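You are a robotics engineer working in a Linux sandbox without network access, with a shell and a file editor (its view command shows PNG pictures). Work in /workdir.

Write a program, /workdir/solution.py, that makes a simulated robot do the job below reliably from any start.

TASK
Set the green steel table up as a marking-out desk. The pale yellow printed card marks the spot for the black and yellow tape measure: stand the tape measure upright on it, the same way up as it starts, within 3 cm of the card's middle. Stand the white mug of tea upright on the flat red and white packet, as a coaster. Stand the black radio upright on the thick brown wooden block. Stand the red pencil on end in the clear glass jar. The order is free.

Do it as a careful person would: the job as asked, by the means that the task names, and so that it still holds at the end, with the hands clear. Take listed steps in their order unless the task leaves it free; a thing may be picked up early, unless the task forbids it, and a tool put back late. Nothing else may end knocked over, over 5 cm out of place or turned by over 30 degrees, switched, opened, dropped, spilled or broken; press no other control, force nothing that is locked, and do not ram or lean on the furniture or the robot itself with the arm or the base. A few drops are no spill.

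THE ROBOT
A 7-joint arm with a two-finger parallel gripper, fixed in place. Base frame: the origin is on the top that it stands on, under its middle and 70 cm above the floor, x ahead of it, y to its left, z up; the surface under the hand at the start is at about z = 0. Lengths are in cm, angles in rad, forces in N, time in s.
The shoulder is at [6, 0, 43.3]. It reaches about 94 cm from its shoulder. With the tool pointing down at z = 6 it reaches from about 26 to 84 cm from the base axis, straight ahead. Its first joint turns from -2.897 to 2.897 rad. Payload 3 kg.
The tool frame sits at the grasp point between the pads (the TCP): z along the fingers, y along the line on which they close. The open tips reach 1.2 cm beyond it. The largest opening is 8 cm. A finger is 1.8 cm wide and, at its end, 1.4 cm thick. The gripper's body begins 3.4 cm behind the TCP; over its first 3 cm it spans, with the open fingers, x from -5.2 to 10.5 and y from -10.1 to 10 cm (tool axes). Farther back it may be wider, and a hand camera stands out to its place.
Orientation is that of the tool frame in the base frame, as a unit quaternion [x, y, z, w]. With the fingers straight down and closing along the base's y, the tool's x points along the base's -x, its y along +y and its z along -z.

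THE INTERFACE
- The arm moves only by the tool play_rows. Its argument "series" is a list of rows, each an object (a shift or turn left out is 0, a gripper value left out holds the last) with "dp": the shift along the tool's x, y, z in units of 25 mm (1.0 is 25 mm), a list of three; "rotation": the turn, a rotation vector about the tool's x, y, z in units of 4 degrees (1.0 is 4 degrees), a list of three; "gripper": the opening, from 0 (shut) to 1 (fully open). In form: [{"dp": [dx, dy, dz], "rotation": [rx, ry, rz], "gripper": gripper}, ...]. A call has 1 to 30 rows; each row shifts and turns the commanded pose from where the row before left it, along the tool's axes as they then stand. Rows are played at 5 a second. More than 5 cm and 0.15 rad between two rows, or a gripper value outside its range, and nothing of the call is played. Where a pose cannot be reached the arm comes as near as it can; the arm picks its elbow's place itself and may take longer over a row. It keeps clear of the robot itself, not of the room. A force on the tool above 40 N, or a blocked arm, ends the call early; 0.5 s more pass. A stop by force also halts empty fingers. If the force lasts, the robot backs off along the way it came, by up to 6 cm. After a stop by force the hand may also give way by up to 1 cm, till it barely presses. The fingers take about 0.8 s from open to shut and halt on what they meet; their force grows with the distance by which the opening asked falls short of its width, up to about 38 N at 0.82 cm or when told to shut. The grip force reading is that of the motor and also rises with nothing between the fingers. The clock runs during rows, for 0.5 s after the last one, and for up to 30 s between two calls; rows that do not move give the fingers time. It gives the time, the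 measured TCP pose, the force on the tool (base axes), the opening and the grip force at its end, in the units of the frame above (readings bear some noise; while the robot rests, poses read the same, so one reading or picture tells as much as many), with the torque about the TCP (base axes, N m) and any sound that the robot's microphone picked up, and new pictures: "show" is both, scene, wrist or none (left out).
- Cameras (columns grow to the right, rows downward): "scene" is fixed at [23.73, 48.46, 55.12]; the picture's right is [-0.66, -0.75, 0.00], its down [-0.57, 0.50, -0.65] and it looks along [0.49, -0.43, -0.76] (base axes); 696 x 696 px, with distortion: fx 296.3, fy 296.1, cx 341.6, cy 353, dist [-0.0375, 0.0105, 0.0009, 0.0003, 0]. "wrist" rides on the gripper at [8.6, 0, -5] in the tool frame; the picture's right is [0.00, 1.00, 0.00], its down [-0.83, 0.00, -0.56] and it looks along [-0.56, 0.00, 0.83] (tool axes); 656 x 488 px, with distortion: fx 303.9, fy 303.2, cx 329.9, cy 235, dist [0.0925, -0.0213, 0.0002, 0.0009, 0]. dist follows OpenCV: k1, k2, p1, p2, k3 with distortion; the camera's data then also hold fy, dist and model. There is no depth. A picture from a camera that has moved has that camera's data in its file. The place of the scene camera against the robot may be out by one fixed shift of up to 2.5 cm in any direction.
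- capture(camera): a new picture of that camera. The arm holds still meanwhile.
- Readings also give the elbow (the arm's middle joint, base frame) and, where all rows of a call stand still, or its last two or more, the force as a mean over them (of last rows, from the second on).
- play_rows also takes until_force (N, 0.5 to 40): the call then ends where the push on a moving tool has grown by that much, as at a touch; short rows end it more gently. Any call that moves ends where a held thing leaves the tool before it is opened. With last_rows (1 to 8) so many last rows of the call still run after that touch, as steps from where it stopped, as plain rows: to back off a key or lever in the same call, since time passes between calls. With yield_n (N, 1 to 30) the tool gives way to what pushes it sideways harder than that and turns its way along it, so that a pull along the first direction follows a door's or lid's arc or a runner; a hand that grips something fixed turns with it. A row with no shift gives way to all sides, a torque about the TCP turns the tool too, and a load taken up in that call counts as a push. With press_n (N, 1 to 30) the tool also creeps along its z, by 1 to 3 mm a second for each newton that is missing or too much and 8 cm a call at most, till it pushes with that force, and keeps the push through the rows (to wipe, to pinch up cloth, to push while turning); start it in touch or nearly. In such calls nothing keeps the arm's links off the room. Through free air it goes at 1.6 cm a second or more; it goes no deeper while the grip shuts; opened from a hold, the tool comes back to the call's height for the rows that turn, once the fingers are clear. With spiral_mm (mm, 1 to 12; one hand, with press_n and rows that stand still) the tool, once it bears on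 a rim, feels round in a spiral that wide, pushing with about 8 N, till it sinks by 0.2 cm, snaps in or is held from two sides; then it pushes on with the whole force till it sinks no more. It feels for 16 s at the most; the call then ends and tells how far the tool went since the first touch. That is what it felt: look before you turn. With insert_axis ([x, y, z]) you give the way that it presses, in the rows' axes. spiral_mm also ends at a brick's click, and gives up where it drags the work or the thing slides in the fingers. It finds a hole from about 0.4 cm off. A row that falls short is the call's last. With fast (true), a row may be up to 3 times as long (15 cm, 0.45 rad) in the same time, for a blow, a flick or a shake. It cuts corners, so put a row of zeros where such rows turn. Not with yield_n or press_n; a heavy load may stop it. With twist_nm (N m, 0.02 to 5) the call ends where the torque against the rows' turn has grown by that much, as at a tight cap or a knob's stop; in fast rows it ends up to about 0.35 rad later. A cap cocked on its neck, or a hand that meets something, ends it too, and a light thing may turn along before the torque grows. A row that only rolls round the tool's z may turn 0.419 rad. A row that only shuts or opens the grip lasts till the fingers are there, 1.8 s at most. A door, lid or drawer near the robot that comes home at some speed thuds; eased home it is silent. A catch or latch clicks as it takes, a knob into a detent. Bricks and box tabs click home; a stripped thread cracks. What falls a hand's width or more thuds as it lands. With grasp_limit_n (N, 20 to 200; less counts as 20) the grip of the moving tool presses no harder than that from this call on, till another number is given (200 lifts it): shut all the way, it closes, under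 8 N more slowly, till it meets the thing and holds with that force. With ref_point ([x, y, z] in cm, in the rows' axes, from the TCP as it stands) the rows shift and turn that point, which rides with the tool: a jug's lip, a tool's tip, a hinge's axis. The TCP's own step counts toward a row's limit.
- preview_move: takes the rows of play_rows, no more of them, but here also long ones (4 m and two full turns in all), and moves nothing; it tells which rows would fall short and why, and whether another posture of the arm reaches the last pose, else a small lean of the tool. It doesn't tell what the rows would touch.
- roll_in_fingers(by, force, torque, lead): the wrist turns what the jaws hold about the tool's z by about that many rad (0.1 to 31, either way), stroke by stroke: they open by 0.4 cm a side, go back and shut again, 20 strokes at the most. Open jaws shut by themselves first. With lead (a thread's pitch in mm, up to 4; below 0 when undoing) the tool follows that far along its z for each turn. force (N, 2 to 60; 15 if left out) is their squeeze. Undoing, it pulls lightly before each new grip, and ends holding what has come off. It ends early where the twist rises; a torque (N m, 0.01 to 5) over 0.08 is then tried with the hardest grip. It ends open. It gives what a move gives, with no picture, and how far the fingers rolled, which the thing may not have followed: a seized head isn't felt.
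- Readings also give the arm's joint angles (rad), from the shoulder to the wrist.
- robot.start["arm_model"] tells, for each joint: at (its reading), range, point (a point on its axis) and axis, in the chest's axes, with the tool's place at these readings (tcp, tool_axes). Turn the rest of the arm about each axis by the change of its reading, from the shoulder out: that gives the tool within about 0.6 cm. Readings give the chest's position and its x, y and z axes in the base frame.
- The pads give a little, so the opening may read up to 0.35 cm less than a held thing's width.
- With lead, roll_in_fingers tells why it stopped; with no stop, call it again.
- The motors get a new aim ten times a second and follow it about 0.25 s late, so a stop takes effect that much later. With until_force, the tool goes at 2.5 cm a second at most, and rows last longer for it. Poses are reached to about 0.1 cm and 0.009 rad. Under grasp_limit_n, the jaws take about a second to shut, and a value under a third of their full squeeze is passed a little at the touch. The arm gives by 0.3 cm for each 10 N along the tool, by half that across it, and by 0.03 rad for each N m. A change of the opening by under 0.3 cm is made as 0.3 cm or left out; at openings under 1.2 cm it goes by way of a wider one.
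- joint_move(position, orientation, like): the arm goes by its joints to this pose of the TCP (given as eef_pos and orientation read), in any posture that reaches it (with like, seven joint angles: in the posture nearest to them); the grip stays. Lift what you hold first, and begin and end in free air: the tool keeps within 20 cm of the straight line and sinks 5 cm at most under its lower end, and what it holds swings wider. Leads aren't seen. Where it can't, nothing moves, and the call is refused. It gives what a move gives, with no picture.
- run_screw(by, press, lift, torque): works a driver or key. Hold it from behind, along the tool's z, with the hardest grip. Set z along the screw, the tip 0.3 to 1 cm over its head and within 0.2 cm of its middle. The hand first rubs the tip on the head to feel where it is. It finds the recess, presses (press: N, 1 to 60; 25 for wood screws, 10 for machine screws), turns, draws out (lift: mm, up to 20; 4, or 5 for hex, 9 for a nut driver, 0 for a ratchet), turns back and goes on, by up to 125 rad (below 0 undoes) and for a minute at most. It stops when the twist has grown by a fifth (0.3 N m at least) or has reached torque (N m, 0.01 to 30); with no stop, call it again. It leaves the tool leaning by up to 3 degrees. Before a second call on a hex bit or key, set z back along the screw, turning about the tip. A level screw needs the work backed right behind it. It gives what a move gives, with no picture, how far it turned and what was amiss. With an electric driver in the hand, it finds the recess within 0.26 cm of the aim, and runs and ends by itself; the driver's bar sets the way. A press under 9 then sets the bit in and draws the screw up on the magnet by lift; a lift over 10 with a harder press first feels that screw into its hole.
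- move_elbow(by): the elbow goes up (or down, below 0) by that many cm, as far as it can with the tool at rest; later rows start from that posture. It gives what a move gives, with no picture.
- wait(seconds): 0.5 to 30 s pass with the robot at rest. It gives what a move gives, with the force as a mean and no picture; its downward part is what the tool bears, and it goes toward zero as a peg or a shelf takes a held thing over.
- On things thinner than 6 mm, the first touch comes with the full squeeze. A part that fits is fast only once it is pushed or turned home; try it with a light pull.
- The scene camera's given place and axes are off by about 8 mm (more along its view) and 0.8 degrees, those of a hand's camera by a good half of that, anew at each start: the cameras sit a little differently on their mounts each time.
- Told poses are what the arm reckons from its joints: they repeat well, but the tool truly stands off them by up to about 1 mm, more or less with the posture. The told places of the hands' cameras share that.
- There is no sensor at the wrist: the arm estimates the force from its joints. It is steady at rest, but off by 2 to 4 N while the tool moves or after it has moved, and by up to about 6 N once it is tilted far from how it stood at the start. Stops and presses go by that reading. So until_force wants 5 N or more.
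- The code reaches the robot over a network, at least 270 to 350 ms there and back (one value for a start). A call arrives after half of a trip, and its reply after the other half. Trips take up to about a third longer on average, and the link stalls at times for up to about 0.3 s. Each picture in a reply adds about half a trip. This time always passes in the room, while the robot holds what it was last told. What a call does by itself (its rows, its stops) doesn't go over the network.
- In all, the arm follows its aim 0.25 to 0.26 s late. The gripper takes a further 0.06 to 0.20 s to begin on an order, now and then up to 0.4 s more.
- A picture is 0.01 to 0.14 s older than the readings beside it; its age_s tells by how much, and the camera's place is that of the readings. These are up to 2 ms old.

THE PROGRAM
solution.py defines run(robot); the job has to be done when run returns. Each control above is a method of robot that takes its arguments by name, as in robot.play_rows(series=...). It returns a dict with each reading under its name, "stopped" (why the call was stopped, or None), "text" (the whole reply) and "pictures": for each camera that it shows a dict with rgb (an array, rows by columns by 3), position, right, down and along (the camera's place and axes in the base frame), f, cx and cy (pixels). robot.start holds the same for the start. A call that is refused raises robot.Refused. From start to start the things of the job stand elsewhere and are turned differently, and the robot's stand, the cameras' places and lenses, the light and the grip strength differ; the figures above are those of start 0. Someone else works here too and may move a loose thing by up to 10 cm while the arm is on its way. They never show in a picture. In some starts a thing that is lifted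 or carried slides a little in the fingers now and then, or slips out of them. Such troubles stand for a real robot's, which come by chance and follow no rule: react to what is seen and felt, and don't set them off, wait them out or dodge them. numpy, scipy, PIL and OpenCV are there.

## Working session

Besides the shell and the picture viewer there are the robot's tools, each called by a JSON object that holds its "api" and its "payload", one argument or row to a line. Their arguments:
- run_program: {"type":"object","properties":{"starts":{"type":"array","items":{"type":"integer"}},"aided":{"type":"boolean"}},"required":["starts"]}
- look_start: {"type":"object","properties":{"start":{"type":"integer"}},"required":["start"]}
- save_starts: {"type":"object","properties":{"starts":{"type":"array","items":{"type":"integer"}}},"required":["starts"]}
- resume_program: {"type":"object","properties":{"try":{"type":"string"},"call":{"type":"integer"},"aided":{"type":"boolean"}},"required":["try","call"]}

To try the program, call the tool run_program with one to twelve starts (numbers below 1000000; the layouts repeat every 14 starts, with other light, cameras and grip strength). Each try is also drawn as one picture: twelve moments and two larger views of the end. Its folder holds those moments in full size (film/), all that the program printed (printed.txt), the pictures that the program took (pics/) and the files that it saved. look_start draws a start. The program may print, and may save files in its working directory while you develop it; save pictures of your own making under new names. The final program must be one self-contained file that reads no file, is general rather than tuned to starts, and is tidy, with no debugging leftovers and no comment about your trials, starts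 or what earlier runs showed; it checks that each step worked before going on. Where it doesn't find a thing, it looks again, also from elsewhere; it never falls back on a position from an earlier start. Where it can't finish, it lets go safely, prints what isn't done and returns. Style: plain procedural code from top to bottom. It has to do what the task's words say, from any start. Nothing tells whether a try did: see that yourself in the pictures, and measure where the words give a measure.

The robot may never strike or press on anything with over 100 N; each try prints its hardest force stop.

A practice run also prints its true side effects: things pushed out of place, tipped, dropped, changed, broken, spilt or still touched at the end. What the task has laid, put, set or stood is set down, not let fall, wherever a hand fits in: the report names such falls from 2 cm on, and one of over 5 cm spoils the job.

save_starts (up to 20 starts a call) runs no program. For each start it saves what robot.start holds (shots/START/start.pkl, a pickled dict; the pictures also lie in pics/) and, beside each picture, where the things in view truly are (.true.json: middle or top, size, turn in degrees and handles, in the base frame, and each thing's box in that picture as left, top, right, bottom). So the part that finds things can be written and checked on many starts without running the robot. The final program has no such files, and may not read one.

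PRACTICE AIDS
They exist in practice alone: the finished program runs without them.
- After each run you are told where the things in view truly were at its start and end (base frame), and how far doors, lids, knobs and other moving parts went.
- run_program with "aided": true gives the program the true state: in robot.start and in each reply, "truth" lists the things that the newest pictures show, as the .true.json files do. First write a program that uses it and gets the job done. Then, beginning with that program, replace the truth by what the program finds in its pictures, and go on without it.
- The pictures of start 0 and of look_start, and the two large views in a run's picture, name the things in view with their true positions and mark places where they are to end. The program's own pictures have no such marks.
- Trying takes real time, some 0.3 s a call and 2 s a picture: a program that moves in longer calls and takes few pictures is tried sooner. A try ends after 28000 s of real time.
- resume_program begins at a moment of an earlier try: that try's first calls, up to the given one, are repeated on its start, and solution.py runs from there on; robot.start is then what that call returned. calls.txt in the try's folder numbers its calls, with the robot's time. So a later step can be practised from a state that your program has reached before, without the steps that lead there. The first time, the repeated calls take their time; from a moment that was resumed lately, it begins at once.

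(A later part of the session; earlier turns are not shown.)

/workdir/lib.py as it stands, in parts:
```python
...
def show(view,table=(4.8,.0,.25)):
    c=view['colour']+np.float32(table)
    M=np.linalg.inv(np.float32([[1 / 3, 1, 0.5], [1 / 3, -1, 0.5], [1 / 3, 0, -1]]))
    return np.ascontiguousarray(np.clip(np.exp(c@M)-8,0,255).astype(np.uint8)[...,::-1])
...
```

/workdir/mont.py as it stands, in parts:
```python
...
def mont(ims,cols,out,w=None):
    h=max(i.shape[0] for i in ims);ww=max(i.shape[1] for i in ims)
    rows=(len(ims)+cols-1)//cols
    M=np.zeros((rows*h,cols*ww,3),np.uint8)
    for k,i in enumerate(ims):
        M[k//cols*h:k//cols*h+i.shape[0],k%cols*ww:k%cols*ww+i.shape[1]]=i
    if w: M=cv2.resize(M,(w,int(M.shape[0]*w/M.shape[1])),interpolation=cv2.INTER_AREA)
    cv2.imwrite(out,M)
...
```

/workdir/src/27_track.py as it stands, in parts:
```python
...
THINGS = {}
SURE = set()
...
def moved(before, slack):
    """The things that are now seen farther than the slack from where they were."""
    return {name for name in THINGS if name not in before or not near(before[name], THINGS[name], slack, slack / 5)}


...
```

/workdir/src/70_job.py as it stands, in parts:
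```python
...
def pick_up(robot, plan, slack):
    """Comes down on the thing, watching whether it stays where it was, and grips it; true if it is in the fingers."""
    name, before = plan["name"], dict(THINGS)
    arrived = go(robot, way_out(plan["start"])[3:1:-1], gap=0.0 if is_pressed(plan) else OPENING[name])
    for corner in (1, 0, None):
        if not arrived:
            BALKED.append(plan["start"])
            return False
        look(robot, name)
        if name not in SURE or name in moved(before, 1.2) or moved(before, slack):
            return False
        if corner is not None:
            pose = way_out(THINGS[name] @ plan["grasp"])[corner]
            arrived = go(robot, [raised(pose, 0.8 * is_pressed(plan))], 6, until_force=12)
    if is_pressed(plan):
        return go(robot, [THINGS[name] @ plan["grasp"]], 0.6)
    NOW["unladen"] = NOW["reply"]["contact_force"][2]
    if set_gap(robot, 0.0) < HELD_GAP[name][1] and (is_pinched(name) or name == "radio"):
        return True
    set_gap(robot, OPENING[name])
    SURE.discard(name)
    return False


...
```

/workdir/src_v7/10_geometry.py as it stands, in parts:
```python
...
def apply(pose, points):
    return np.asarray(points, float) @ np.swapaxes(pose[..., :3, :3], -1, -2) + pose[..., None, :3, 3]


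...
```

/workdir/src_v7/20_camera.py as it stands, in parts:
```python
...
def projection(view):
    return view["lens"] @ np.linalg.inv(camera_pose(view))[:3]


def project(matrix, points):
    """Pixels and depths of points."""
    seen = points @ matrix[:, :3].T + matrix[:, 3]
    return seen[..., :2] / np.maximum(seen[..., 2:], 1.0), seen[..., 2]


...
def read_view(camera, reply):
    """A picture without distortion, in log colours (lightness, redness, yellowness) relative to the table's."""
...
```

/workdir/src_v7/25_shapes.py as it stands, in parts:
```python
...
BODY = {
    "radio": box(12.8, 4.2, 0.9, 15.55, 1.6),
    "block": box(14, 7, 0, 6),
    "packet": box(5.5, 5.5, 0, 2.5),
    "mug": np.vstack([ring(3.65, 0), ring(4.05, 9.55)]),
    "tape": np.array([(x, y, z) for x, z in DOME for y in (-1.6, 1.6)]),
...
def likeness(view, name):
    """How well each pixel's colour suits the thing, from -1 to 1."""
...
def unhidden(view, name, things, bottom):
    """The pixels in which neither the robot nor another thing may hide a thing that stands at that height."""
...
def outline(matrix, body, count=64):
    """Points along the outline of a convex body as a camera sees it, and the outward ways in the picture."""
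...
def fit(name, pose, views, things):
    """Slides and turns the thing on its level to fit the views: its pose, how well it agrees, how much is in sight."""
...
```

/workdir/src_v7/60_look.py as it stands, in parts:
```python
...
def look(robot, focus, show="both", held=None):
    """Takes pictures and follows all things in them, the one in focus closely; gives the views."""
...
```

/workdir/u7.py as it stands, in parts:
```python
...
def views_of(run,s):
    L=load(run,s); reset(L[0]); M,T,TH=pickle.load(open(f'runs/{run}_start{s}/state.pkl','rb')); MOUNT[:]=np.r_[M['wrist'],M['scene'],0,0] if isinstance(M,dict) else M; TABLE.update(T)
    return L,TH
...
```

```bash
cd /workdir; cat > u75.py <<'E'
from u7 import *
import sys
run,s,name=sys.argv[1],int(sys.argv[2]),sys.argv[3]
L,TH=views_of(run,s)
o=[]
for r in L:
    if r.get('n') in map(int,sys.argv[4:]):
        T=r['things']
        for cam in r['pictures']:
            v=read_view(cam,r); P=T[name]
            print(r['n'],cam,np.round(fit(name,P,[v],T)[1:],2))
            im=show(v).copy()
            free=unhidden(v,name,T,P[2,3])
            im=(im*(0.5+0.5*free[...,None])).astype(np.uint8)
            px,_=project(projection(v),apply(P,BODY[name]))
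            lk=cv2.cvtColor(((likeness(v,name)+1)*127).astype(np.uint8),cv2.COLOR_GRAY2BGR)
            cv2.polylines(lk,[cv2.convexHull(px.astype(np.int32))],True,(255,0,255))
            if cam=='scene':
                c=px.mean(0).astype(int); c=np.clip(c,(82,61),(696-82,696-61)); im=cv2.resize(im[c[1]-61:c[1]+61,c[0]-82:c[0]+82],(656,488)); lk=cv2.resize(lk[c[1]-61:c[1]+61,c[0]-82:c[0]+82],(656,488))
            o+= [cv2.resize(im,None,fx=.7,fy=.7),cv2.resize(lk,None,fx=.7,fy=.7)]
mont(o,2,'v/a.png')
E
OMP_NUM_THREADS=1 python u75.py 033 226 pencil 25
```

```text
25 scene [0.99 0.42]
25 wrist [0.34 0.58]
```

View /workdir/v/a.png

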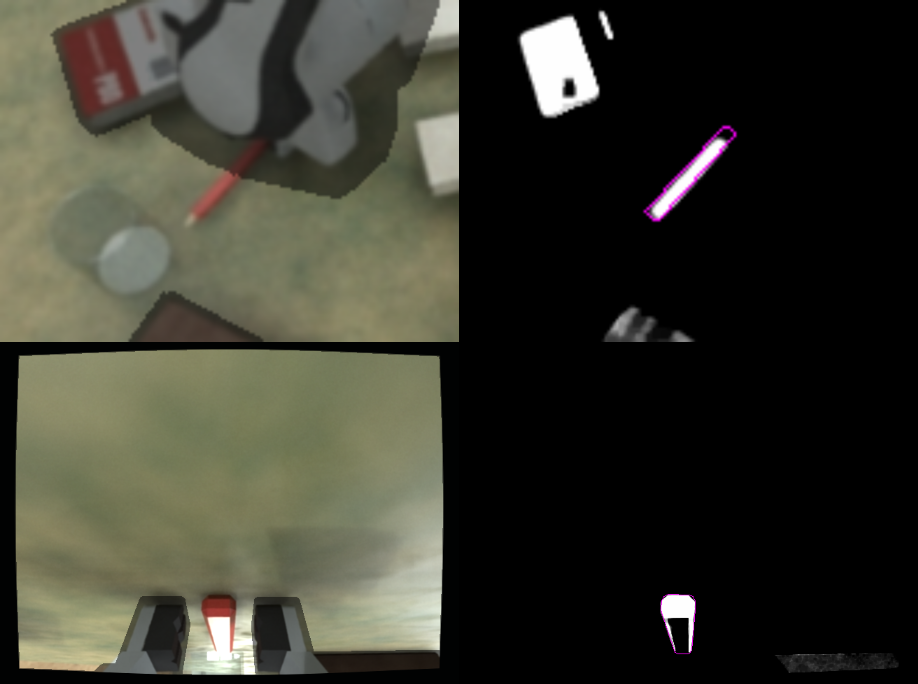

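```bash
cd /workdir; cp src_v7/27_track.py src/27_track.py; python - <<'E'
def sub(f,a,b):
    t=open(f).read(); assert t.count(a)==1,(f,a,t.count(a)); open(f,'w').write(t.replace(a,b))
sub('src/70_job.py','''        look(robot, name)
        if name not in SURE or name in moved(before, 1.2)''','''        views = look(robot, name)
        if corner is None and fit(name, THINGS[name], views, THINGS)[1] > 0.28:
            # Right at the fingers, glare or a handle may hide much of the outline.
            SURE.add(name)
        if name not in SURE or name in moved(before, 1.2)''')
E
./mk.sh; cat > u79.py <<'E'
import glob,re,collections
# at which look of a pick did a pick get called off, and why
c=collections.Counter()
for f in sorted(glob.glob('runs/0[23]*_start*/dev.txt')):
    t=open(f).read()
    for m in re.finditer(r'PLAN (\w+)->.*\n((?:(?!PLAN|PICK).*\n)*)PICK \w+ False',t):
        looks=len(re.findall(r'play_ 1 both',m[2])); last=re.findall(r'  track %s (\w+) q(\S+)'%m[1],m[2])
        c[(m[1],looks,last[-1][0] if last else None, 'shut' if 'play_ 3 ' in m[2] else '')]+=1
print(*c.most_common(),sep='\n')
E
python u79.py
```

```text
1620 ../solution.py
(('pencil', 2, 'sure', ''), 14)
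(('mug', 3, 'UNSURE', ''), 6)
(('pencil', 3, 'UNSURE', ''), 6)
(('pencil', 1, 'sure', ''), 4)
(('pencil', 3, 'sure', ''), 3)
(('pencil', 2, 'UNSURE', ''), 1)
(('mug', 1, 'sure', ''), 1)
(('radio', 1, 'UNSURE', ''), 1)
```

{"api": "run_program", "payload": {
  "starts": [226,229,230,231,232,233,234,235,236,237,238,239]
}}

```text
start 226: the program ran to its end; ended at 415 s after 139 calls; force stops 0; side effects: none; picture: runs/034_start226/film.png
truly, at the start (base frame, cm): tape measure middle [90.4, -3.7, 3.3], turned 45.0 degrees; job card middle [74.0, 11.5, 0.0], turned -9.0 degrees; mug middle [86.6, 2.8, 4.8], turned -139.0 degrees; disc packet middle [79.8, 30.5, 1.3], turned 150.0 degrees; radio middle [25.2, 28.0, 9.6], turned 123.0 degrees; timber offcut middle [48.1, 60.2, 3.0], turned 96.0 degrees; carpenter pencil middle [62.7, 34.3, 0.4], turned 88.0 degrees; brush jar top [64.7, 45.9, 0.4], turned -133.0 degrees; long timber middle [28.2, -19.9, 1.3], turned 46.0 degrees; long timber middle [16.9, -8.6, 1.3], turned 46.0 degrees
truly, at the end (base frame, cm): tape measure middle [74.1, 11.8, 3.4], turned 103.0 degrees; job card middle [74.0, 11.5, 0.0], turned -9.0 degrees; mug middle [79.7, 28.6, 7.2], turned -87.0 degrees; disc packet middle [79.8, 30.6, 1.2], turned 150.0 degrees; radio middle [47.4, 60.2, 15.6], turned 97.0 degrees; timber offcut middle [48.1, 60.2, 3.0], turned 96.0 degrees; carpenter pencil middle [64.9, 45.7, 5.9], turned 105.0 degrees; brush jar top [64.7, 45.9, 0.4], turned -133.0 degrees; brush jar middle [64.7, 45.9, 4.5], turned -133.0 degrees; radio volume knob middle [51.9, 66.0, 11.6], turned to 0.0 degrees (shut 0.0, open 270.0); radio tuning knob middle [51.3, 70.6, 11.6], turned to 0.0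 degrees (shut 0.0, open 270.0)
truly, parts that move: radio volume knob turns from 0 (shut) to 270 (open) degrees: 0 at the start, 0 to 0 on the way, 0 at the end; radio tuning knob turns from 0 (shut) to 270 (open) degrees: 0 at the start, 0 to 0 on the way, 0 at the end

start 229: the program ran to its end; ended at 358 s after 136 calls; force stops 0; side effects: none; picture: runs/034_start229/film.png
truly, at the start (base frame, cm): tape measure middle [47.2, 16.6, 3.3], turned 0.0 degrees; job card middle [27.0, 30.7, 0.0], turned 92.0 degrees; mug middle [31.8, 10.3, 4.8], turned 14.0 degrees; disc packet middle [43.8, 37.6, 1.3], turned -118.0 degrees; radio middle [15.0, 75.9, 9.6], turned 0.0 degrees; timber offcut middle [47.0, 74.7, 3.0], turned 0.0 degrees; carpenter pencil middle [25.6, 43.9, 0.4], turned 165.0 degrees; brush jar top [38.5, 54.9, 0.4], turned 178.0 degrees; brush jar middle [38.5, 54.9, 4.5], turned 178.0 degrees
truly, at the end (base frame, cm): tape measure middle [27.1, 30.6, 3.4], turned 31.0 degrees; job card middle [27.0, 30.7, 0.0], turned 91.0 degrees; mug middle [45.1, 38.9, 7.2], turned 32.0 degrees; disc packet middle [43.8, 37.6, 1.2], turned -118.0 degrees; radio middle [47.4, 73.8, 15.6], turned -1.0 degrees; timber offcut middle [47.0, 74.7, 3.0], turned 0.0 degrees; carpenter pencil middle [39.5, 54.2, 5.6], turned -41.0 degrees; brush jar top [38.5, 54.9, 0.4], turned 178.0 degrees; radio volume knob middle [52.6, 68.6, 11.6], turned to 0.0 degrees (shut 0.0, open 270.0); radio tuning knob middle [57.2, 68.5, 11.6], turned to 0.0 degrees (shut 0.0, open 270.0); brush jar middle [38.5, 54.9, 4.5], turned 178.0 degrees
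truly, parts that move: radio volume knob turns from 0 (shut) to 270 (open) degrees: 0 at the start, 0 to 0 on the way, 0 at the end; radio tuning knob turns from 0 (shut) to 270 (open) degrees: 0 at the start, 0 to 0 on the way, 0 at the end

start 230: the program ran to its end; ended at 364 s after 133 calls; force stops 0; side effects: none; picture: runs/034_start230/film.png
truly, at the start (base frame, cm): tape measure middle [76.3, -8.0, 3.3], turned 45.0 degrees; job card middle [72.9, 15.9, 0.0], turned 43.0 degrees; mug middle [90.6, 11.7, 4.8], turned 172.0 degrees; disc packet middle [81.4, 31.9, 1.3], turned 45.0 degrees; radio middle [30.1, 32.9, 9.6], turned -41.0 degrees; timber offcut middle [42.7, 55.9, 3.0], turned -19.0 degrees; carpenter pencil middle [63.1, 25.7, 0.4], turned 168.0 degrees; brush jar top [61.3, 39.2, 0.4], turned -66.0 degrees; brush jar middle [61.3, 39.2, 4.5], turned -66.0 degrees
truly, at the end (base frame, cm): tape measure middle [72.9, 15.9, 3.4], turned 58.0 degrees; job card middle [72.9, 15.9, 0.0], turned 43.0 degrees; mug middle [79.3, 32.0, 7.2], turned -177.0 degrees; disc packet middle [81.4, 31.9, 1.2], turned 45.0 degrees; radio middle [42.9, 56.2, 15.6], turned -19.0 degrees; timber offcut middle [42.7, 55.9, 3.0], turned -19.0 degrees; carpenter pencil middle [61.3, 39.1, 5.9], turned 77.0 degrees; brush jar top [61.3, 39.2, 0.4], turned -66.0 degrees; radio tuning knob middle [50.5, 48.1, 11.6], turned to 0.0 degrees (shut 0.0, open 270.0); radio volume knob middle [46.1, 49.6, 11.6], turned to 0.0 degrees (shut 0.0, open 270.0); brush jar middle [61.3, 39.2, 4.5], turned -66.0 degrees
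truly, parts that move: radio tuning knob turns from 0 (shut) to 270 (open) degrees: 0 at the start, 0 to 0 on the way, 0 at the end; radio volume knob turns from 0 (shut) to 270 (open) degrees: 0 at the start, 0 to 0 on the way, 0 at the end

start 231: the program ran to its end; ended at 796 s after 243 calls; force stops 1, the hardest at 40 N; side effects: radio tipped; brush jar was pushed out of place; picture: runs/034_start231/film.png
truly, at the start (base frame, cm): tape measure middle [15.0, -26.5, 3.3], turned -45.0 degrees; job card middle [61.1, -15.1, 0.0], turned 168.0 degrees; mug middle [33.6, -37.8, 4.8], turned 117.0 degrees; disc packet middle [45.1, -24.2, 1.3], turned 77.0 degrees; radio middle [60.0, 32.4, 9.6], turned 129.0 degrees; timber offcut middle [88.2, 7.7, 3.0], turned -45.0 degrees; carpenter pencil middle [53.6, 15.7, 0.4], turned -101.0 degrees; brush jar top [62.6, 9.4, 0.4], turned -108.0 degrees
truly, at the end (base frame, cm): tape measure middle [60.9, -15.1, 3.4], turned -13.0 degrees; job card middle [61.1, -15.1, 0.0], turned 168.0 degrees; mug middle [43.6, -23.3, 7.2], turned 136.0 degrees; disc packet middle [45.1, -24.2, 1.2], turned 77.0 degrees; radio middle [66.3, 21.2, 5.5], turned 80.0 degrees; timber offcut middle [89.1, 7.6, 3.0], turned -46.0 degrees; carpenter pencil middle [53.7, 15.7, 0.4], turned -99.0 degrees; brush jar top [76.2, 5.5, 0.4], turned -96.0 degrees
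truly, parts that move: radio volume knob turns from 0 (shut) to 270 (open) degrees: 0 at the start, 0 to 1.3 on the way, -0 at the end; radio tuning knob turns from 0 (shut) to 270 (open) degrees: 0 at the start, 0 to 0 on the way, 0 at the end
Not done: the pencil is not seen standing in its place at the jar.
Not done: the radio is not seen standing in its place at the block.

start 232: the program ran to its end; ended at 341 s after 124 calls; force stops 0; side effects: none; picture: runs/034_start232/film.png
truly, at the start (base frame, cm): tape measure middle [43.5, -46.8, 3.3], turned 0.0 degrees; job card middle [46.4, -33.1, 0.0], turned 154.0 degrees; mug middle [44.4, -57.1, 4.8], turned -3.0 degrees; disc packet middle [66.6, -54.9, 1.3], turned -130.0 degrees; radio middle [40.0, 7.6, 9.6], turned -41.0 degrees; timber offcut middle [69.6, 7.0, 3.0], turned 112.0 degrees; carpenter pencil middle [62.3, -35.7, 0.4], turned 45.0 degrees; brush jar top [56.2, -18.1, 0.4], turned -65.0 degrees; long timber middle [-12.7, -34.0, 1.3], turned 1.0 degrees
truly, at the end (base frame, cm): tape measure middle [46.4, -33.1, 3.4], turned 4.0 degrees; job card middle [46.4, -33.1, 0.0], turned 154.0 degrees; mug middle [68.1, -54.2, 7.2], turned 18.0 degrees; disc packet middle [66.6, -54.9, 1.2], turned -130.0 degrees; radio middle [70.0, 7.4, 15.6], turned -68.0 degrees; timber offcut middle [69.6, 7.0, 3.0], turned 112.0 degrees; carpenter pencil middle [56.1, -18.5, 5.9], turned -103.0 degrees; brush jar top [56.2, -18.1, 0.4], turned -65.0 degrees; radio tuning knob middle [68.9, -3.7, 11.6], turned to 0.0 degrees (shut 0.0, open 270.0); brush jar middle [56.2, -18.1, 4.5], turned -65.0 degrees; radio volume knob middle [67.1, 0.6, 11.6], turned to 0.0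 degrees (shut 0.0, open 270.0)
truly, parts that move: radio tuning knob turns from 0 (shut) to 270 (open) degrees: 0 at the start, 0 to 0 on the way, 0 at the end; radio volume knob turns from 0 (shut) to 270 (open) degrees: 0 at the start, 0 to 0 on the way, 0 at the end

start 233: the program ran to its end; ended at 335 s after 115 calls; force stops 0; side effects: none; picture: runs/034_start233/film.png
truly, at the start (base frame, cm): tape measure middle [47.5, -58.7, 3.3], turned 0.0 degrees; job card middle [48.0, -51.8, 0.0], turned 0.0 degrees; mug middle [62.2, -63.9, 4.8], turned -144.0 degrees; disc packet middle [73.2, -48.3, 1.3], turned -47.0 degrees; radio middle [40.6, 1.4, 9.6], turned -79.0 degrees; timber offcut middle [69.5, -15.7, 3.0], turned -74.0 degrees; carpenter pencil middle [46.5, -42.2, 0.4], turned 173.0 degrees; brush jar top [51.6, -25.2, 0.4], turned 55.0 degrees; radio volume knob middle [36.6, -4.7, 5.6], turned to 0.0 degrees (shut 0.0, open 270.0); radio tuning knob middle [37.5, -9.3, 5.6], turned to 0.0 degrees (shut 0.0, open 270.0); brush jar middle [51.6, -25.2, 4.5], turned 55.0 degrees
truly, at the end (base frame, cm): tape measure middle [48.2, -51.8, 3.4], turned 0.0 degrees; job card middle [48.0, -51.8, 0.0], turned 0.0 degrees; mug middle [72.1, -49.3, 7.2], turned -135.0 degrees; disc packet middle [73.2, -48.3, 1.2], turned -47.0 degrees; radio middle [70.3, -15.7, 15.6], turned -74.0 degrees; timber offcut middle [69.5, -15.7, 3.0], turned -74.0 degrees; carpenter pencil middle [51.7, -24.8, 5.9], turned 69.0 degrees; brush jar top [51.6, -25.2, 0.4], turned 55.0 degrees; radio volume knob middle [66.7, -22.1, 11.6], turned to 0.0 degrees (shut 0.0, open 270.0); radio tuning knob middle [68.0, -26.6, 11.6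], turned to 0.0 degrees (shut 0.0, open 270.0); brush jar middle [51.6, -25.2, 4.5], turned 55.0 degrees
truly, parts that move: radio volume knob turns from 0 (shut) to 270 (open) degrees: 0 at the start, 0 to 0 on the way, 0 at the end; radio tuning knob turns from 0 (shut) to 270 (open) degrees: 0 at the start, 0 to 0 on the way, 0 at the end

start 234: the program ran to its end; ended at 328 s after 123 calls; force stops 0; side effects: none; picture: runs/034_start234/film.png
truly, at the start (base frame, cm): tape measure middle [48.1, -31.5, 3.3], turned 0.0 degrees; job card middle [52.7, -60.4, 0.0], turned -66.0 degrees; mug middle [70.7, -49.1, 4.8], turned -144.0 degrees; disc packet middle [70.4, -31.1, 1.3], turned -129.0 degrees; radio middle [43.5, 0.2, 9.6], turned -15.0 degrees; timber offcut middle [77.5, 0.0, 3.0], turned 0.0 degrees; carpenter pencil middle [51.7, -21.5, 0.4], turned 73.0 degrees; brush jar top [66.7, -14.3, 0.4], turned -28.0 degrees; radio volume knob middle [47.2, -6.1, 5.6], turned to 0.0 degrees (shut 0.0, open 270.0); radio tuning knob middle [51.8, -7.3, 5.6], turned to 0.0 degrees (shut 0.0, open 270.0); brush jar middle [66.7, -14.3, 4.5], turned -28.0 degrees
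truly, at the end (base frame, cm): tape measure middle [52.9, -60.3, 3.4], turned -6.0 degrees; job card middle [52.7, -60.4, 0.0], turned -66.0 degrees; mug middle [69.0, -32.2, 7.2], turned -129.0 degrees; disc packet middle [70.4, -31.1, 1.2], turned -129.0 degrees; radio middle [77.6, 0.7, 15.6], turned -1.0 degrees; timber offcut middle [77.5, 0.0, 3.0], turned 0.0 degrees; carpenter pencil middle [66.9, -14.2, 5.9], turned 75.0 degrees; brush jar top [66.7, -14.3, 0.4], turned -28.0 degrees; radio volume knob middle [82.8, -4.5, 11.6], turned to 0.0 degrees (shut 0.0, open 270.0); brush jar middle [66.7, -14.3, 4.5], turned -28.0 degrees; radio tuning knob middle [87.4, -4.6, 11.6], turned to 0.0 degrees (shut 0.0, open 270.0)
truly, parts that move: radio volume knob turns from 0 (shut) to 270 (open) degrees: 0 at the start, 0 to 0 on the way, 0 at the end; radio tuning knob turns from 0 (shut) to 270 (open) degrees: 0 at the start, 0 to 0 on the way, 0 at the end

start 235: the program ran to its end; ended at 336 s after 115 calls; force stops 0; side effects: none; picture: runs/034_start235/film.png
truly, at the start (base frame, cm): tape measure middle [42.3, -42.5, 3.3], turned 0.0 degrees; job card middle [45.0, -37.0, 0.0], turned 0.0 degrees; mug middle [65.7, -54.1, 4.8], turned 86.0 degrees; disc packet middle [62.6, -26.3, 1.3], turned 117.0 degrees; radio middle [35.4, 4.0, 9.6], turned 157.0 degrees; timber offcut middle [63.7, 12.7, 3.0], turned 81.0 degrees; carpenter pencil middle [50.6, -19.0, 0.4], turned -59.0 degrees; brush jar middle [39.0, -23.0, 4.5], turned -125.0 degrees
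truly, at the end (base frame, cm): tape measure middle [45.0, -37.0, 3.4], turned 0.0 degrees; job card middle [45.0, -37.0, 0.0], turned 0.0 degrees; mug middle [58.6, -32.1, 7.2], turned 96.0 degrees; disc packet middle [59.0, -34.0, 1.2], turned 114.0 degrees; radio middle [64.0, 12.8, 15.6], turned -100.0 degrees; timber offcut middle [63.7, 12.7, 3.0], turned 81.0 degrees; carpenter pencil middle [39.0, -23.3, 5.9], turned 14.0 degrees; brush jar top [39.0, -23.0, 0.4], turned -125.0 degrees; brush jar middle [39.0, -23.0, 4.5], turned -125.0 degrees; radio tuning knob middle [57.2, 3.9, 11.6], turned to 0.0 degrees (shut 0.0, open 270.0)
truly, parts that move: radio volume knob turns from 0 (shut) to 270 (open) degrees: 0 at the start, 0 to 0 on the way, 0 at the end; radio tuning knob turns from 0 (shut) to 270 (open) degrees: 0 at the start, 0 to 0 on the way, 0 at the end

start 236: the program ran to its end; ended at 417 s after 146 calls; force stops 0; side effects: none; picture: runs/034_start236/film.png
truly, at the start (base frame, cm): tape measure middle [21.9, -62.7, 3.3], turned 0.0 degrees; job card middle [25.3, -38.1, 0.0], turned 64.0 degrees; mug middle [44.3, -63.2, 4.8], turned -38.0 degrees; disc packet middle [44.6, -45.4, 1.3], turned 41.0 degrees; radio middle [29.0, 9.3, 9.6], turned -178.0 degrees; timber offcut middle [67.0, 12.7, 3.0], turned -38.0 degrees; carpenter pencil middle [46.2, -15.7, 0.4], turned 177.0 degrees; brush jar top [67.1, -27.8, 0.4], turned 115.0 degrees
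truly, at the end (base frame, cm): tape measure middle [25.4, -38.1, 3.4], turned 4.0 degrees; job card middle [25.3, -38.1, 0.0], turned 64.0 degrees; mug middle [46.1, -46.0, 7.2], turned -17.0 degrees; disc packet middle [44.6, -45.4, 1.2], turned 41.0 degrees; radio middle [66.9, 12.5, 15.6], turned 142.0 degrees; timber offcut middle [67.0, 12.7, 3.0], turned -38.0 degrees; carpenter pencil middle [67.1, -27.6, 5.9], turned 83.0 degrees; brush jar top [67.1, -27.8, 0.4], turned 114.0 degrees; brush jar middle [67.1, -27.8, 4.5], turned 114.0 degrees
truly, parts that move: radio volume knob turns from 0 (shut) to 270 (open) degrees: 0 at the start, 0 to 0 on the way, 0 at the end; radio tuning knob turns from 0 (shut) to 270 (open) degrees: 0 at the start, 0 to 0 on the way, 0 at the end

start 237: the program ran to its end; ended at 334 s after 119 calls; force stops 1, the hardest at 40 N; side effects: none; picture: runs/034_start237/film.png
truly, at the start (base frame, cm): tape measure middle [41.8, -64.8, 3.3], turned 0.0 degrees; job card middle [43.3, -54.8, 0.0], turned -62.0 degrees; mug middle [62.9, -62.5, 4.8], turned 155.0 degrees; disc packet middle [64.0, -43.1, 1.3], turned 23.0 degrees; radio middle [35.3, -6.3, 9.6], turned -4.0 degrees; timber offcut middle [71.7, 4.8, 3.0], turned 170.0 degrees; carpenter pencil middle [69.4, -29.8, 0.4], turned 34.0 degrees; brush jar top [47.4, -20.6, 0.4], turned 114.0 degrees; radio tuning knob middle [44.8, -12.1, 5.6], turned to 0.0 degrees (shut 0.0, open 270.0); radio volume knob middle [40.1, -11.8, 5.6], turned to 0.0 degrees (shut 0.0, open 270.0); brush jar middle [47.4, -20.6, 4.5], turned 114.0 degrees
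truly, at the end (base frame, cm): tape measure middle [43.4, -54.8, 3.4], turned -1.0 degrees; job card middle [43.3, -54.8, 0.0], turned -62.0 degrees; mug middle [62.0, -43.2, 7.2], turned 173.0 degrees; disc packet middle [64.0, -43.1, 1.2], turned 23.0 degrees; radio middle [70.9, 6.0, 15.6], turned -17.0 degrees; timber offcut middle [71.7, 4.8, 3.0], turned 170.0 degrees; carpenter pencil middle [47.5, -21.1, 5.9], turned -75.0 degrees; brush jar top [47.4, -20.6, 0.4], turned 114.0 degrees; brush jar middle [47.4, -20.6, 4.5], turned 114.0 degrees
truly, parts that move: radio tuning knob turns from 0 (shut) to 270 (open) degrees: 0 at the start, 0 to 0 on the way, 0 at the end; radio volume knob turns from 0 (shut) to 270 (open) degrees: 0 at the start, 0 to 0 on the way, 0 at the end

start 238: the program ran to its end; ended at 346 s after 125 calls; force stops 0; side effects: none; picture: runs/034_start238/film.png
truly, at the start (base frame, cm): tape measure middle [36.1, -13.2, 3.3], turned -45.0 degrees; job card middle [38.6, 11.3, 0.0], turned -102.0 degrees; mug middle [46.8, -5.3, 4.8], turned 98.0 degrees; disc packet middle [57.6, 7.4, 1.3], turned 50.0 degrees; radio middle [64.3, 43.2, 9.6], turned -45.0 degrees; timber offcut middle [86.1, 19.7, 3.0], turned -45.0 degrees; carpenter pencil middle [49.1, 18.6, 0.4], turned 153.0 degrees; brush jar top [66.4, 16.5, 0.4], turned 6.0 degrees; radio volume knob middle [64.4, 35.8, 5.6], turned to 0.0 degrees (shut 0.0, open 270.0); radio tuning knob middle [67.7, 32.5, 5.6], turned to 0.0 degrees (shut 0.0, open 270.0); brush jar middle [66.4, 16.5, 4.5], turned 6.0 degrees
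truly, at the end (base frame, cm): tape measure middle [38.6, 11.3, 3.4], turned 3.0 degrees; job card middle [38.6, 11.3, 0.0], turned -102.0 degrees; mug middle [56.5, 9.2, 7.2], turned 125.0 degrees; disc packet middle [57.6, 7.4, 1.2], turned 50.0 degrees; radio middle [86.9, 20.2, 15.6], turned -46.0 degrees; timber offcut middle [86.1, 19.7, 3.0], turned -45.0 degrees; carpenter pencil middle [67.3, 16.0, 5.5], turned -80.0 degrees; brush jar top [66.4, 16.5, 0.4], turned 6.0 degrees; radio volume knob middle [86.8, 12.9, 11.6], turned to 0.0 degrees (shut 0.0, open 270.0); brush jar middle [66.4, 16.5, 4.5], turned 6.0 degrees; radio tuning knob middle [90.0, 9.5, 11.6], turned to 0.0 degrees (shut 0.0, open 270.0)
truly, parts that move: radio volume knob turns from 0 (shut) to 270 (open) degrees: 0 at the start, 0 to 0 on the way, 0 at the end; radio tuning knob turns from 0 (shut) to 270 (open) degrees: 0 at the start, 0 to 0 on the way, 0 at the end

start 239: the program ran to its end; ended at 401 s after 136 calls; force stops 0; side effects: none; picture: runs/034_start239/film.png
truly, at the start (base frame, cm): tape measure middle [32.1, -64.9, 3.3], turned 0.0 degrees; job card middle [51.3, -39.7, 0.0], turned 2.0 degrees; mug middle [62.7, -58.4, 4.8], turned 34.0 degrees; disc packet middle [44.7, -27.4, 1.3], turned 177.0 degrees; radio middle [36.6, 10.7, 9.6], turned -65.0 degrees; timber offcut middle [62.8, -3.1, 3.0], turned 81.0 degrees; carpenter pencil middle [25.8, -28.3, 0.4], turned -14.0 degrees; brush jar top [35.0, -13.2, 0.4], turned 62.0 degrees
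truly, at the end (base frame, cm): tape measure middle [51.3, -39.7, 3.4], turned 17.0 degrees; job card middle [51.3, -39.7, 0.0], turned 2.0 degrees; mug middle [45.5, -25.8, 7.2], turned 57.0 degrees; disc packet middle [44.9, -27.5, 1.2], turned 176.0 degrees; radio middle [63.6, -3.4, 15.6], turned -98.0 degrees; timber offcut middle [62.8, -3.1, 3.0], turned 81.0 degrees; carpenter pencil middle [35.0, -13.4, 5.9], turned -60.0 degrees; brush jar top [35.0, -13.2, 0.4], turned 62.0 degrees; radio tuning knob middle [57.1, -12.4, 11.6], turned to 0.0 degrees (shut 0.0, open 270.0); radio volume knob middle [57.8, -7.7, 11.6], turned to 0.0 degrees (shut 0.0, open 270.0); brush jar middle [35.0, -13.2, 4.5], turned 62.0 degrees
truly, parts that move: radio tuning knob turns from 0 (shut) to 270 (open) degrees: 0 at the start, 0 to 0 on the way, 0 at the end; radio volume knob turns from 0 (shut) to 270 (open) degrees: 0 at the start, 0 to 0 on the way, 0 at the end
```

```bash
cd /workdir; python rep.py 034 231 235 236 237 239 | cut -c1-1200; sed -n '/PLAN radio/,/JOB radio/p' runs/034_start231/dev.txt | head -48 | cut -c1-230; grep -B6 -A4 "limit at 40" runs/034_start237/dev.txt | cut -c1-200
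```

```text
231 : radio->block c3.5 dz0.49 {track radio UNSURE q0.05 s1.83 (88.5 7.8 6.0 y135)} {LOCATE radio False} {track(side) pencil UNSURE q0.00 s1.00 (53.6 15.8 0.0 y-101)} {track radio UNSURE q0.00 s0.91 (88.5 7.8 6.0 y135)} {LOCATE radio False} {track(side) card UNSURE q0.00 s1.00 (61.1 -15.1 0.0 y168)} {track radio UNSURE q0.00 s0.86 (88.5 7.8 6.0 y135)} {LOCATE radio False} {track(side) jar sure q0.00 s1.00 (70.5 19.1 0.0 y0)} {track radio UNSURE q0.00 s0.45 (88.5 7.8 6.0 y135)} {LOCATE radio False} {track(side) packet UNSURE q0.10 s0.92 (45.1 -24.3 0.0 y77)} {track(side) jar UNSURE q0.00 s1.00 (70.5 19.1 0.0 y0)} {track radio UNSURE q0.00 s0.48 (88.5 7.8 6.0 y135)} {LOCATE radio False} {track radio UNSURE q0.00 s0.30 (88.5 7.8 6.0 y135)} {LOCATE radio False} {track(side) jar sure q0.55 s1.00 (72.3 21.2 0.0 y0)} {track radio UNSURE q0.00 s0.00 (88.5 7.8 6.0 y135)} {LOCATE radio False} {track(side) jar sure q0.00 s1.00 (62.7 9.5 0.0 y0)} {track radio UNSURE q0.00 s0.34 (88.5 7.8 6.0 y135)} {LOCATE radio False} {track radio UNSURE q0.00 s0.00 (88.5 7.8 6.0 y135)} {LOCATE radio False} {track(side) pencil UNSURE q0.00 s1.00 (53.6 15.8 0.0 y-101)} {track(side) jar UNSURE q0.00 s1.00 (62.7
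235 : pencil->jar c5.3 {track(side) packet sure q0.00 s0.73 (59.0 -34.1 0.0 y23)} NOCARRY dz10.65 ANEW jar len0 dz-0.15 OK | mug->packet c2.7 dz0.11 OK | radio->block c3.8 dz0.04 OK | tape->card c0.5 dz-0.02 OK |
236 : pencil->jar c3.3 dz-0.24 OK | mug->packet c2.0 dz0.19 OK | radio->block c7.2 SLID dz-5.94 FAIL | radio->block c0.7 dz-0.28 OK | tape->card c0.6 dz0.01 OK |
237 : pencil->jar c4.0 {LOCATE pencil False} dz0.06 OK | mug->packet c5.9 dz0.18 OK | radio->block c2.8 dz0.59 [#86 play_ 3  t261 [72.06, 4.89, 22.88] F [0.2, -0.1, -0.4] gap 2.3 stopped in row 1: the force on the tool passed its limit at 40 N (the readings are from after the stop) stops so far: 1, th] OK | tape->card c0.5 dz0.03 OK |
239 : pencil->jar c4.5 [#24 play_ 5  t76 [30.93, -28.39, 4.02] F [-4.0, 0.8, 0.2] gap 0.0 stopped in row 5: the held thing left the tool] NOCARRY dz-6.54 LOST pencil LOST pencil FAIL | pencil->jar c4.6 {LOCATE pencil False} dz0.59 OK | tape->card c0.5 dz-0.01 OK | mug->packet c2.0 dz0.76 OK | radio->block c2.0 dz-0.21 OK |
PLAN radio->block c3.5 g[ 0.  -0.1 17.3] ax[-0.09 -0.09 -0.99] lift8 place(88.4 7.8 23.3 y-45)
   #20 play_ 8  t68 [59.41, 32.54, 26.28] F [-0.8, -0.3, -0.1] gap 3.56 q [0.6, 0.4, -0.0, 2.0, -0.1, 0.6, -1.6]
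   #21 play_ 1 both t70 [59.41, 32.55, 26.28] F [-0.8, -0.3, -0.2] gap 3.56 q [0.6, 0.4, -0.0, 2.0, -0.1, 0.6, -1.6]
  track radio sure q0.92 s1.69 (60.0 32.3 0.0 y129)
   #22 play_ 8  t73 [59.83, 32.5, 21.48] F [-0.1, -0.3, 0.5] gap 3.56 q [0.6, 0.5, -0.0, 2.0, -0.1, 0.6, -1.6]
   #23 play_ 1 both t74 [59.83, 32.51, 21.51] F [-0.1, -0.3, 0.6] gap 3.56 q [0.6, 0.5, -0.0, 2.0, -0.1, 0.6, -1.6]
  track radio sure q0.84 s1.25 (60.0 32.4 0.0 y129)
   #24 play_ 7  t78 [60.03, 32.46, 17.3] F [-1.0, -0.3, 0.0] gap 3.56 q [0.6, 0.6, -0.0, 2.0, -0.1, 0.5, -1.6]
   #25 play_ 1 both t79 [60.03, 32.47, 17.33] F [-0.9, -0.3, 0.2] gap 3.56 q [0.6, 0.6, -0.0, 2.0, -0.1, 0.5, -1.6]
  track radio sure q0.90 s0.88 (59.9 32.4 0.0 y129)
   #26 play_ 3  t82 [59.99, 32.45, 17.15] F [-1.3, -1.2, -5.3] gap 0.0 q [0.6, 0.6, -0.0, 2.0, -0.1, 0.5, -1.6]
PICK radio True
   #27 play_ 4  t83 [60.0, 32.47, 18.46] F [-1.0, 0.2, -10.4] gap 0.0 q [0.6, 0.6, -0.0, 2.0, -0.1, 0.5, -1.6]
   #28 play_ 8  t86 [67.76, 28.31, 18.47] F [-0.8, -0.6, -11.2] gap 0.0 q [0.4, 0.7, -0.0, 1.8, -0.1, 0.6, -1.8]
   #29 play_ 1 both t87 [67.77, 28.3, 18.49] F [-0.7, -0.5, -11.2] gap 0.0 q [0.4, 0.7, -0.0, 1.8, -0.1, 0.6, -1.8]
  track block sure q1.00 s0.91 (88.4 7.7 0.0 y135)
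   #30 play_ 11  t90 [67.81, 28.31, 25.27] F [-0.8, -0.2, -11.3] gap 0.0 q [0.4, 0.6, 0.0, 1.8, -0.1, 0.7, -1.8]
   #31 play_ 22  t96 [88.42, 7.77, 25.23] F [0.0, -0.1, -10.4] gap 0.0 q [0.1, 1.2, 0.0, 0.7, -0.1, 1.2, -2.2]
   #32 play_ 1 both t97 [88.42, 7.79, 25.26] F [-0.1, 0.0, -10.4] gap 0.0 q [0.1, 1.2, 0.0, 0.7, -0.1, 1.2, -2.2]
  track block sure q1.00 s0.59 (88.5 7.8 0.0 y135)
   #33 play_ 2  t98 [88.48, 7.89, 25.27] F [-0.1, -0.4, -10.7] gap 0.0 q [0.1, 1.2, 0.0, 0.6, -0.1, 1.2, -2.2]
   #34 play_ 30  t102 [88.62, 7.72, 23.75] F [1.1, -3.0, -8.0] gap 0.0 q [0.1, 1.2, 0.0, 0.6, -0.1, 1.2, -2.2] stopped in row 13: the force on the tool changed by as much as was asked
   #35 play_ 1 both t103 [88.58, 7.76, 23.78] F [0.3, -3.0, -6.7] gap 0.0 q [0.1, 1.2, 0.0, 0.6, -0.1, 1.2, -2.2]
  track block sure q1.00 s0.55 (88.5 7.8 0.0 y135)
CARRY radio->block True dz 0.49
   #36 play_ 8  t106 [88.6, 7.81, 23.41] F [0.8, -3.6, -6.1] gap 0.0 q [0.1, 1.2, 0.0, 0.6, -0.1, 1.2, -2.2] stopped in row 4: the force on the tool changed by as much as was asked
   #37 play_ 3  t107 [88.61, 7.93, 23.5] F [-1.5, -0.4, -11.5] gap 3.61 q [0.1, 1.2, 0.0, 0.6, -0.1, 1.2, -2.2]
   #38 play_ 7  t110 [88.41, 7.86, 27.74] F [-0.7, 0.0, -10.6] gap 3.61 q [0.1, 1.2, 0.1, 0.7, -0.1, 1.2, -2.2]
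   #39 play_ 13  t113 [71.75, 6.31, 39.87] F [-0.7, -0.3, -11.1] gap 3.61 q [0.0, 0.3, 0.1, 1.8, -0.0, 0.9, -2.2]
   #40 joint 0  t118 [71.47, 8.32, 39.67] F [-0.3, -1.6, -11.0] gap 3.6 q [0.1, 0.4, 0.0, 1.5, 0.2, 1.3, 1.0]
   #41 play_ 1 both t120 [71.43, 8.31, 39.69] F [-0.6, -1.8, -11.0] gap 3.6 q [0.1, 0.4, 0.0, 1.5, 0.2, 1.3, 1.0]
  track radio UNSURE q0.05 s1.83 (88.5 7.8 6.0 y135)
  LOCATE radio False 
   #42 joint 0  t125 [71.87, 4.11, 39.69] F [0.0, 0.9, -11.2] gap 3.6 q [0.1, 0.4, 0.0, 1.6, -0.2, 1.3, -1.0]
   #43 play_ 1 wrist t126 [71.89, 4.08, 39.65] F [0.0, 1.1, -11.0] gap 3.6 q [0.1, 0.4, 0.0, 1.6, -0.2, 1.3, -1.0]
  track(side) pencil UNSURE q0.00 s1.00 (53.6 15.8 0.0 y-101)
  track radio UNSURE q0.00 s0.91 (88.5 7.8 6.0 y135)
  LOCATE radio False 
   #44 joint 0  t129 [72.01, -2.49, 39.65] F [-0.6, 1.5, -11.6] gap 3.6 q [0.0, 0.4, 0.0, 1.7, -0.2, 1.1, -1.5]
   #45 play_ 1 wrist t130 [72.02, -2.47, 39.65] F [-0.5, 1.5, -11.3] gap 3.6 q [0.0, 0.4, 0.0, 1.7, -0.2, 1.1, -1.5]
  track(side) card UNSURE q0.00 s1.00 (61.1 -15.1 0.0 y168)
  track radio UNSURE q0.00 s0.86 (88.5 7.8 6.0 y135)
  LOCATE radio False 
   #46 joint 0  t134 [69.25, 18.93, 39.7] F [-0.8, 0.0, -12.2] gap 3.6 q [0.3, 0.4, 0.0, 1.7, -0.2, 1.1, -1.4]
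   #47 play_ 1 wrist t135 [69.3, 18.87, 39.63] F [-0.9, -0.4, -11.7] gap 3.6 q [0.3, 0.4, 0.0, 1.7, -0.2, 1.1, -1.4]
  LOCATE jar True (70.5 19.1 0.0 y0)
  track(side) jar sure q0.00 s1.00 (70.5 19.1 0.0 y0)
  track radio UNSURE q0.00 s0.45 (88.5 7.8 6.0 y135)
   #82 play_ 2  t252 [71.97, 4.82, 25.05] F [0.7, -0.8, -11.5] gap 0.0 q [0.0, 0.6, 0.1, 1.7, -0.0, 1.0, 0.2]
   #83 play_ 30  t255 [71.92, 4.92, 23.66] F [-2.7, 1.0, -5.5] gap 0.0 q [0.0, 0.6, 0.1, 1.7, -0.0, 0.9, 0.2] stopped in row 12: the force on the tool changed by as much as was asked
   #84 play_ 1 both t256 [71.92, 4.91, 23.66] F [-2.6, 1.1, -5.7] gap 0.0 q [0.0, 0.6, 0.1, 1.7, -0.0, 0.9, 0.2]
  track block sure q1.00 s0.64 (72.0 4.8 0.0 y171)
CARRY radio->block True dz 0.59
   #85 play_ 8  t259 [72.03, 4.93, 22.91] F [-0.9, 3.4, 6.2] gap 0.0 q [0.0, 0.6, 0.1, 1.7, -0.0, 0.9, 0.2]
   #86 play_ 3  t261 [72.06, 4.89, 22.88] F [0.2, -0.1, -0.4] gap 2.3 q [0.0, 0.6, 0.1, 1.7, -0.0, 0.9, 0.3] stopped in row 1: the force on the tool passed its limit at 40 N (the readings are from aft
   #87 play_ 3  t262 [72.03, 4.89, 22.88] F [2.0, -0.8, 4.0] gap 3.59 q [0.0, 0.6, 0.1, 1.7, -0.0, 0.9, 0.3] stops so far: 1, the hardest at 40 N
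   #88 play_ 7  t265 [72.01, 4.88, 26.81] F [0.8, -1.1, -2.9] gap 3.59 q [0.0, 0.6, 0.1, 1.7, -0.0, 1.0, 0.3] stops so far: 1, the hardest at 40 N
   #89 play_ 9  t268 [71.73, 4.74, 40.0] F [0.4, -0.7, -2.3] gap 3.59 q [0.0, 0.4, 0.1, 1.6, -0.0, 1.2, 0.2] stops so far: 1, the hardest at 40 N
   #90 joint 0  t270 [70.34, 7.34, 39.99] F [0.3, -0.2, -0.8] gap 3.59 q [0.1, 0.4, 0.0, 1.6, 0.2, 1.2, 1.0] stops so far: 1, the hardest at 40 N
```

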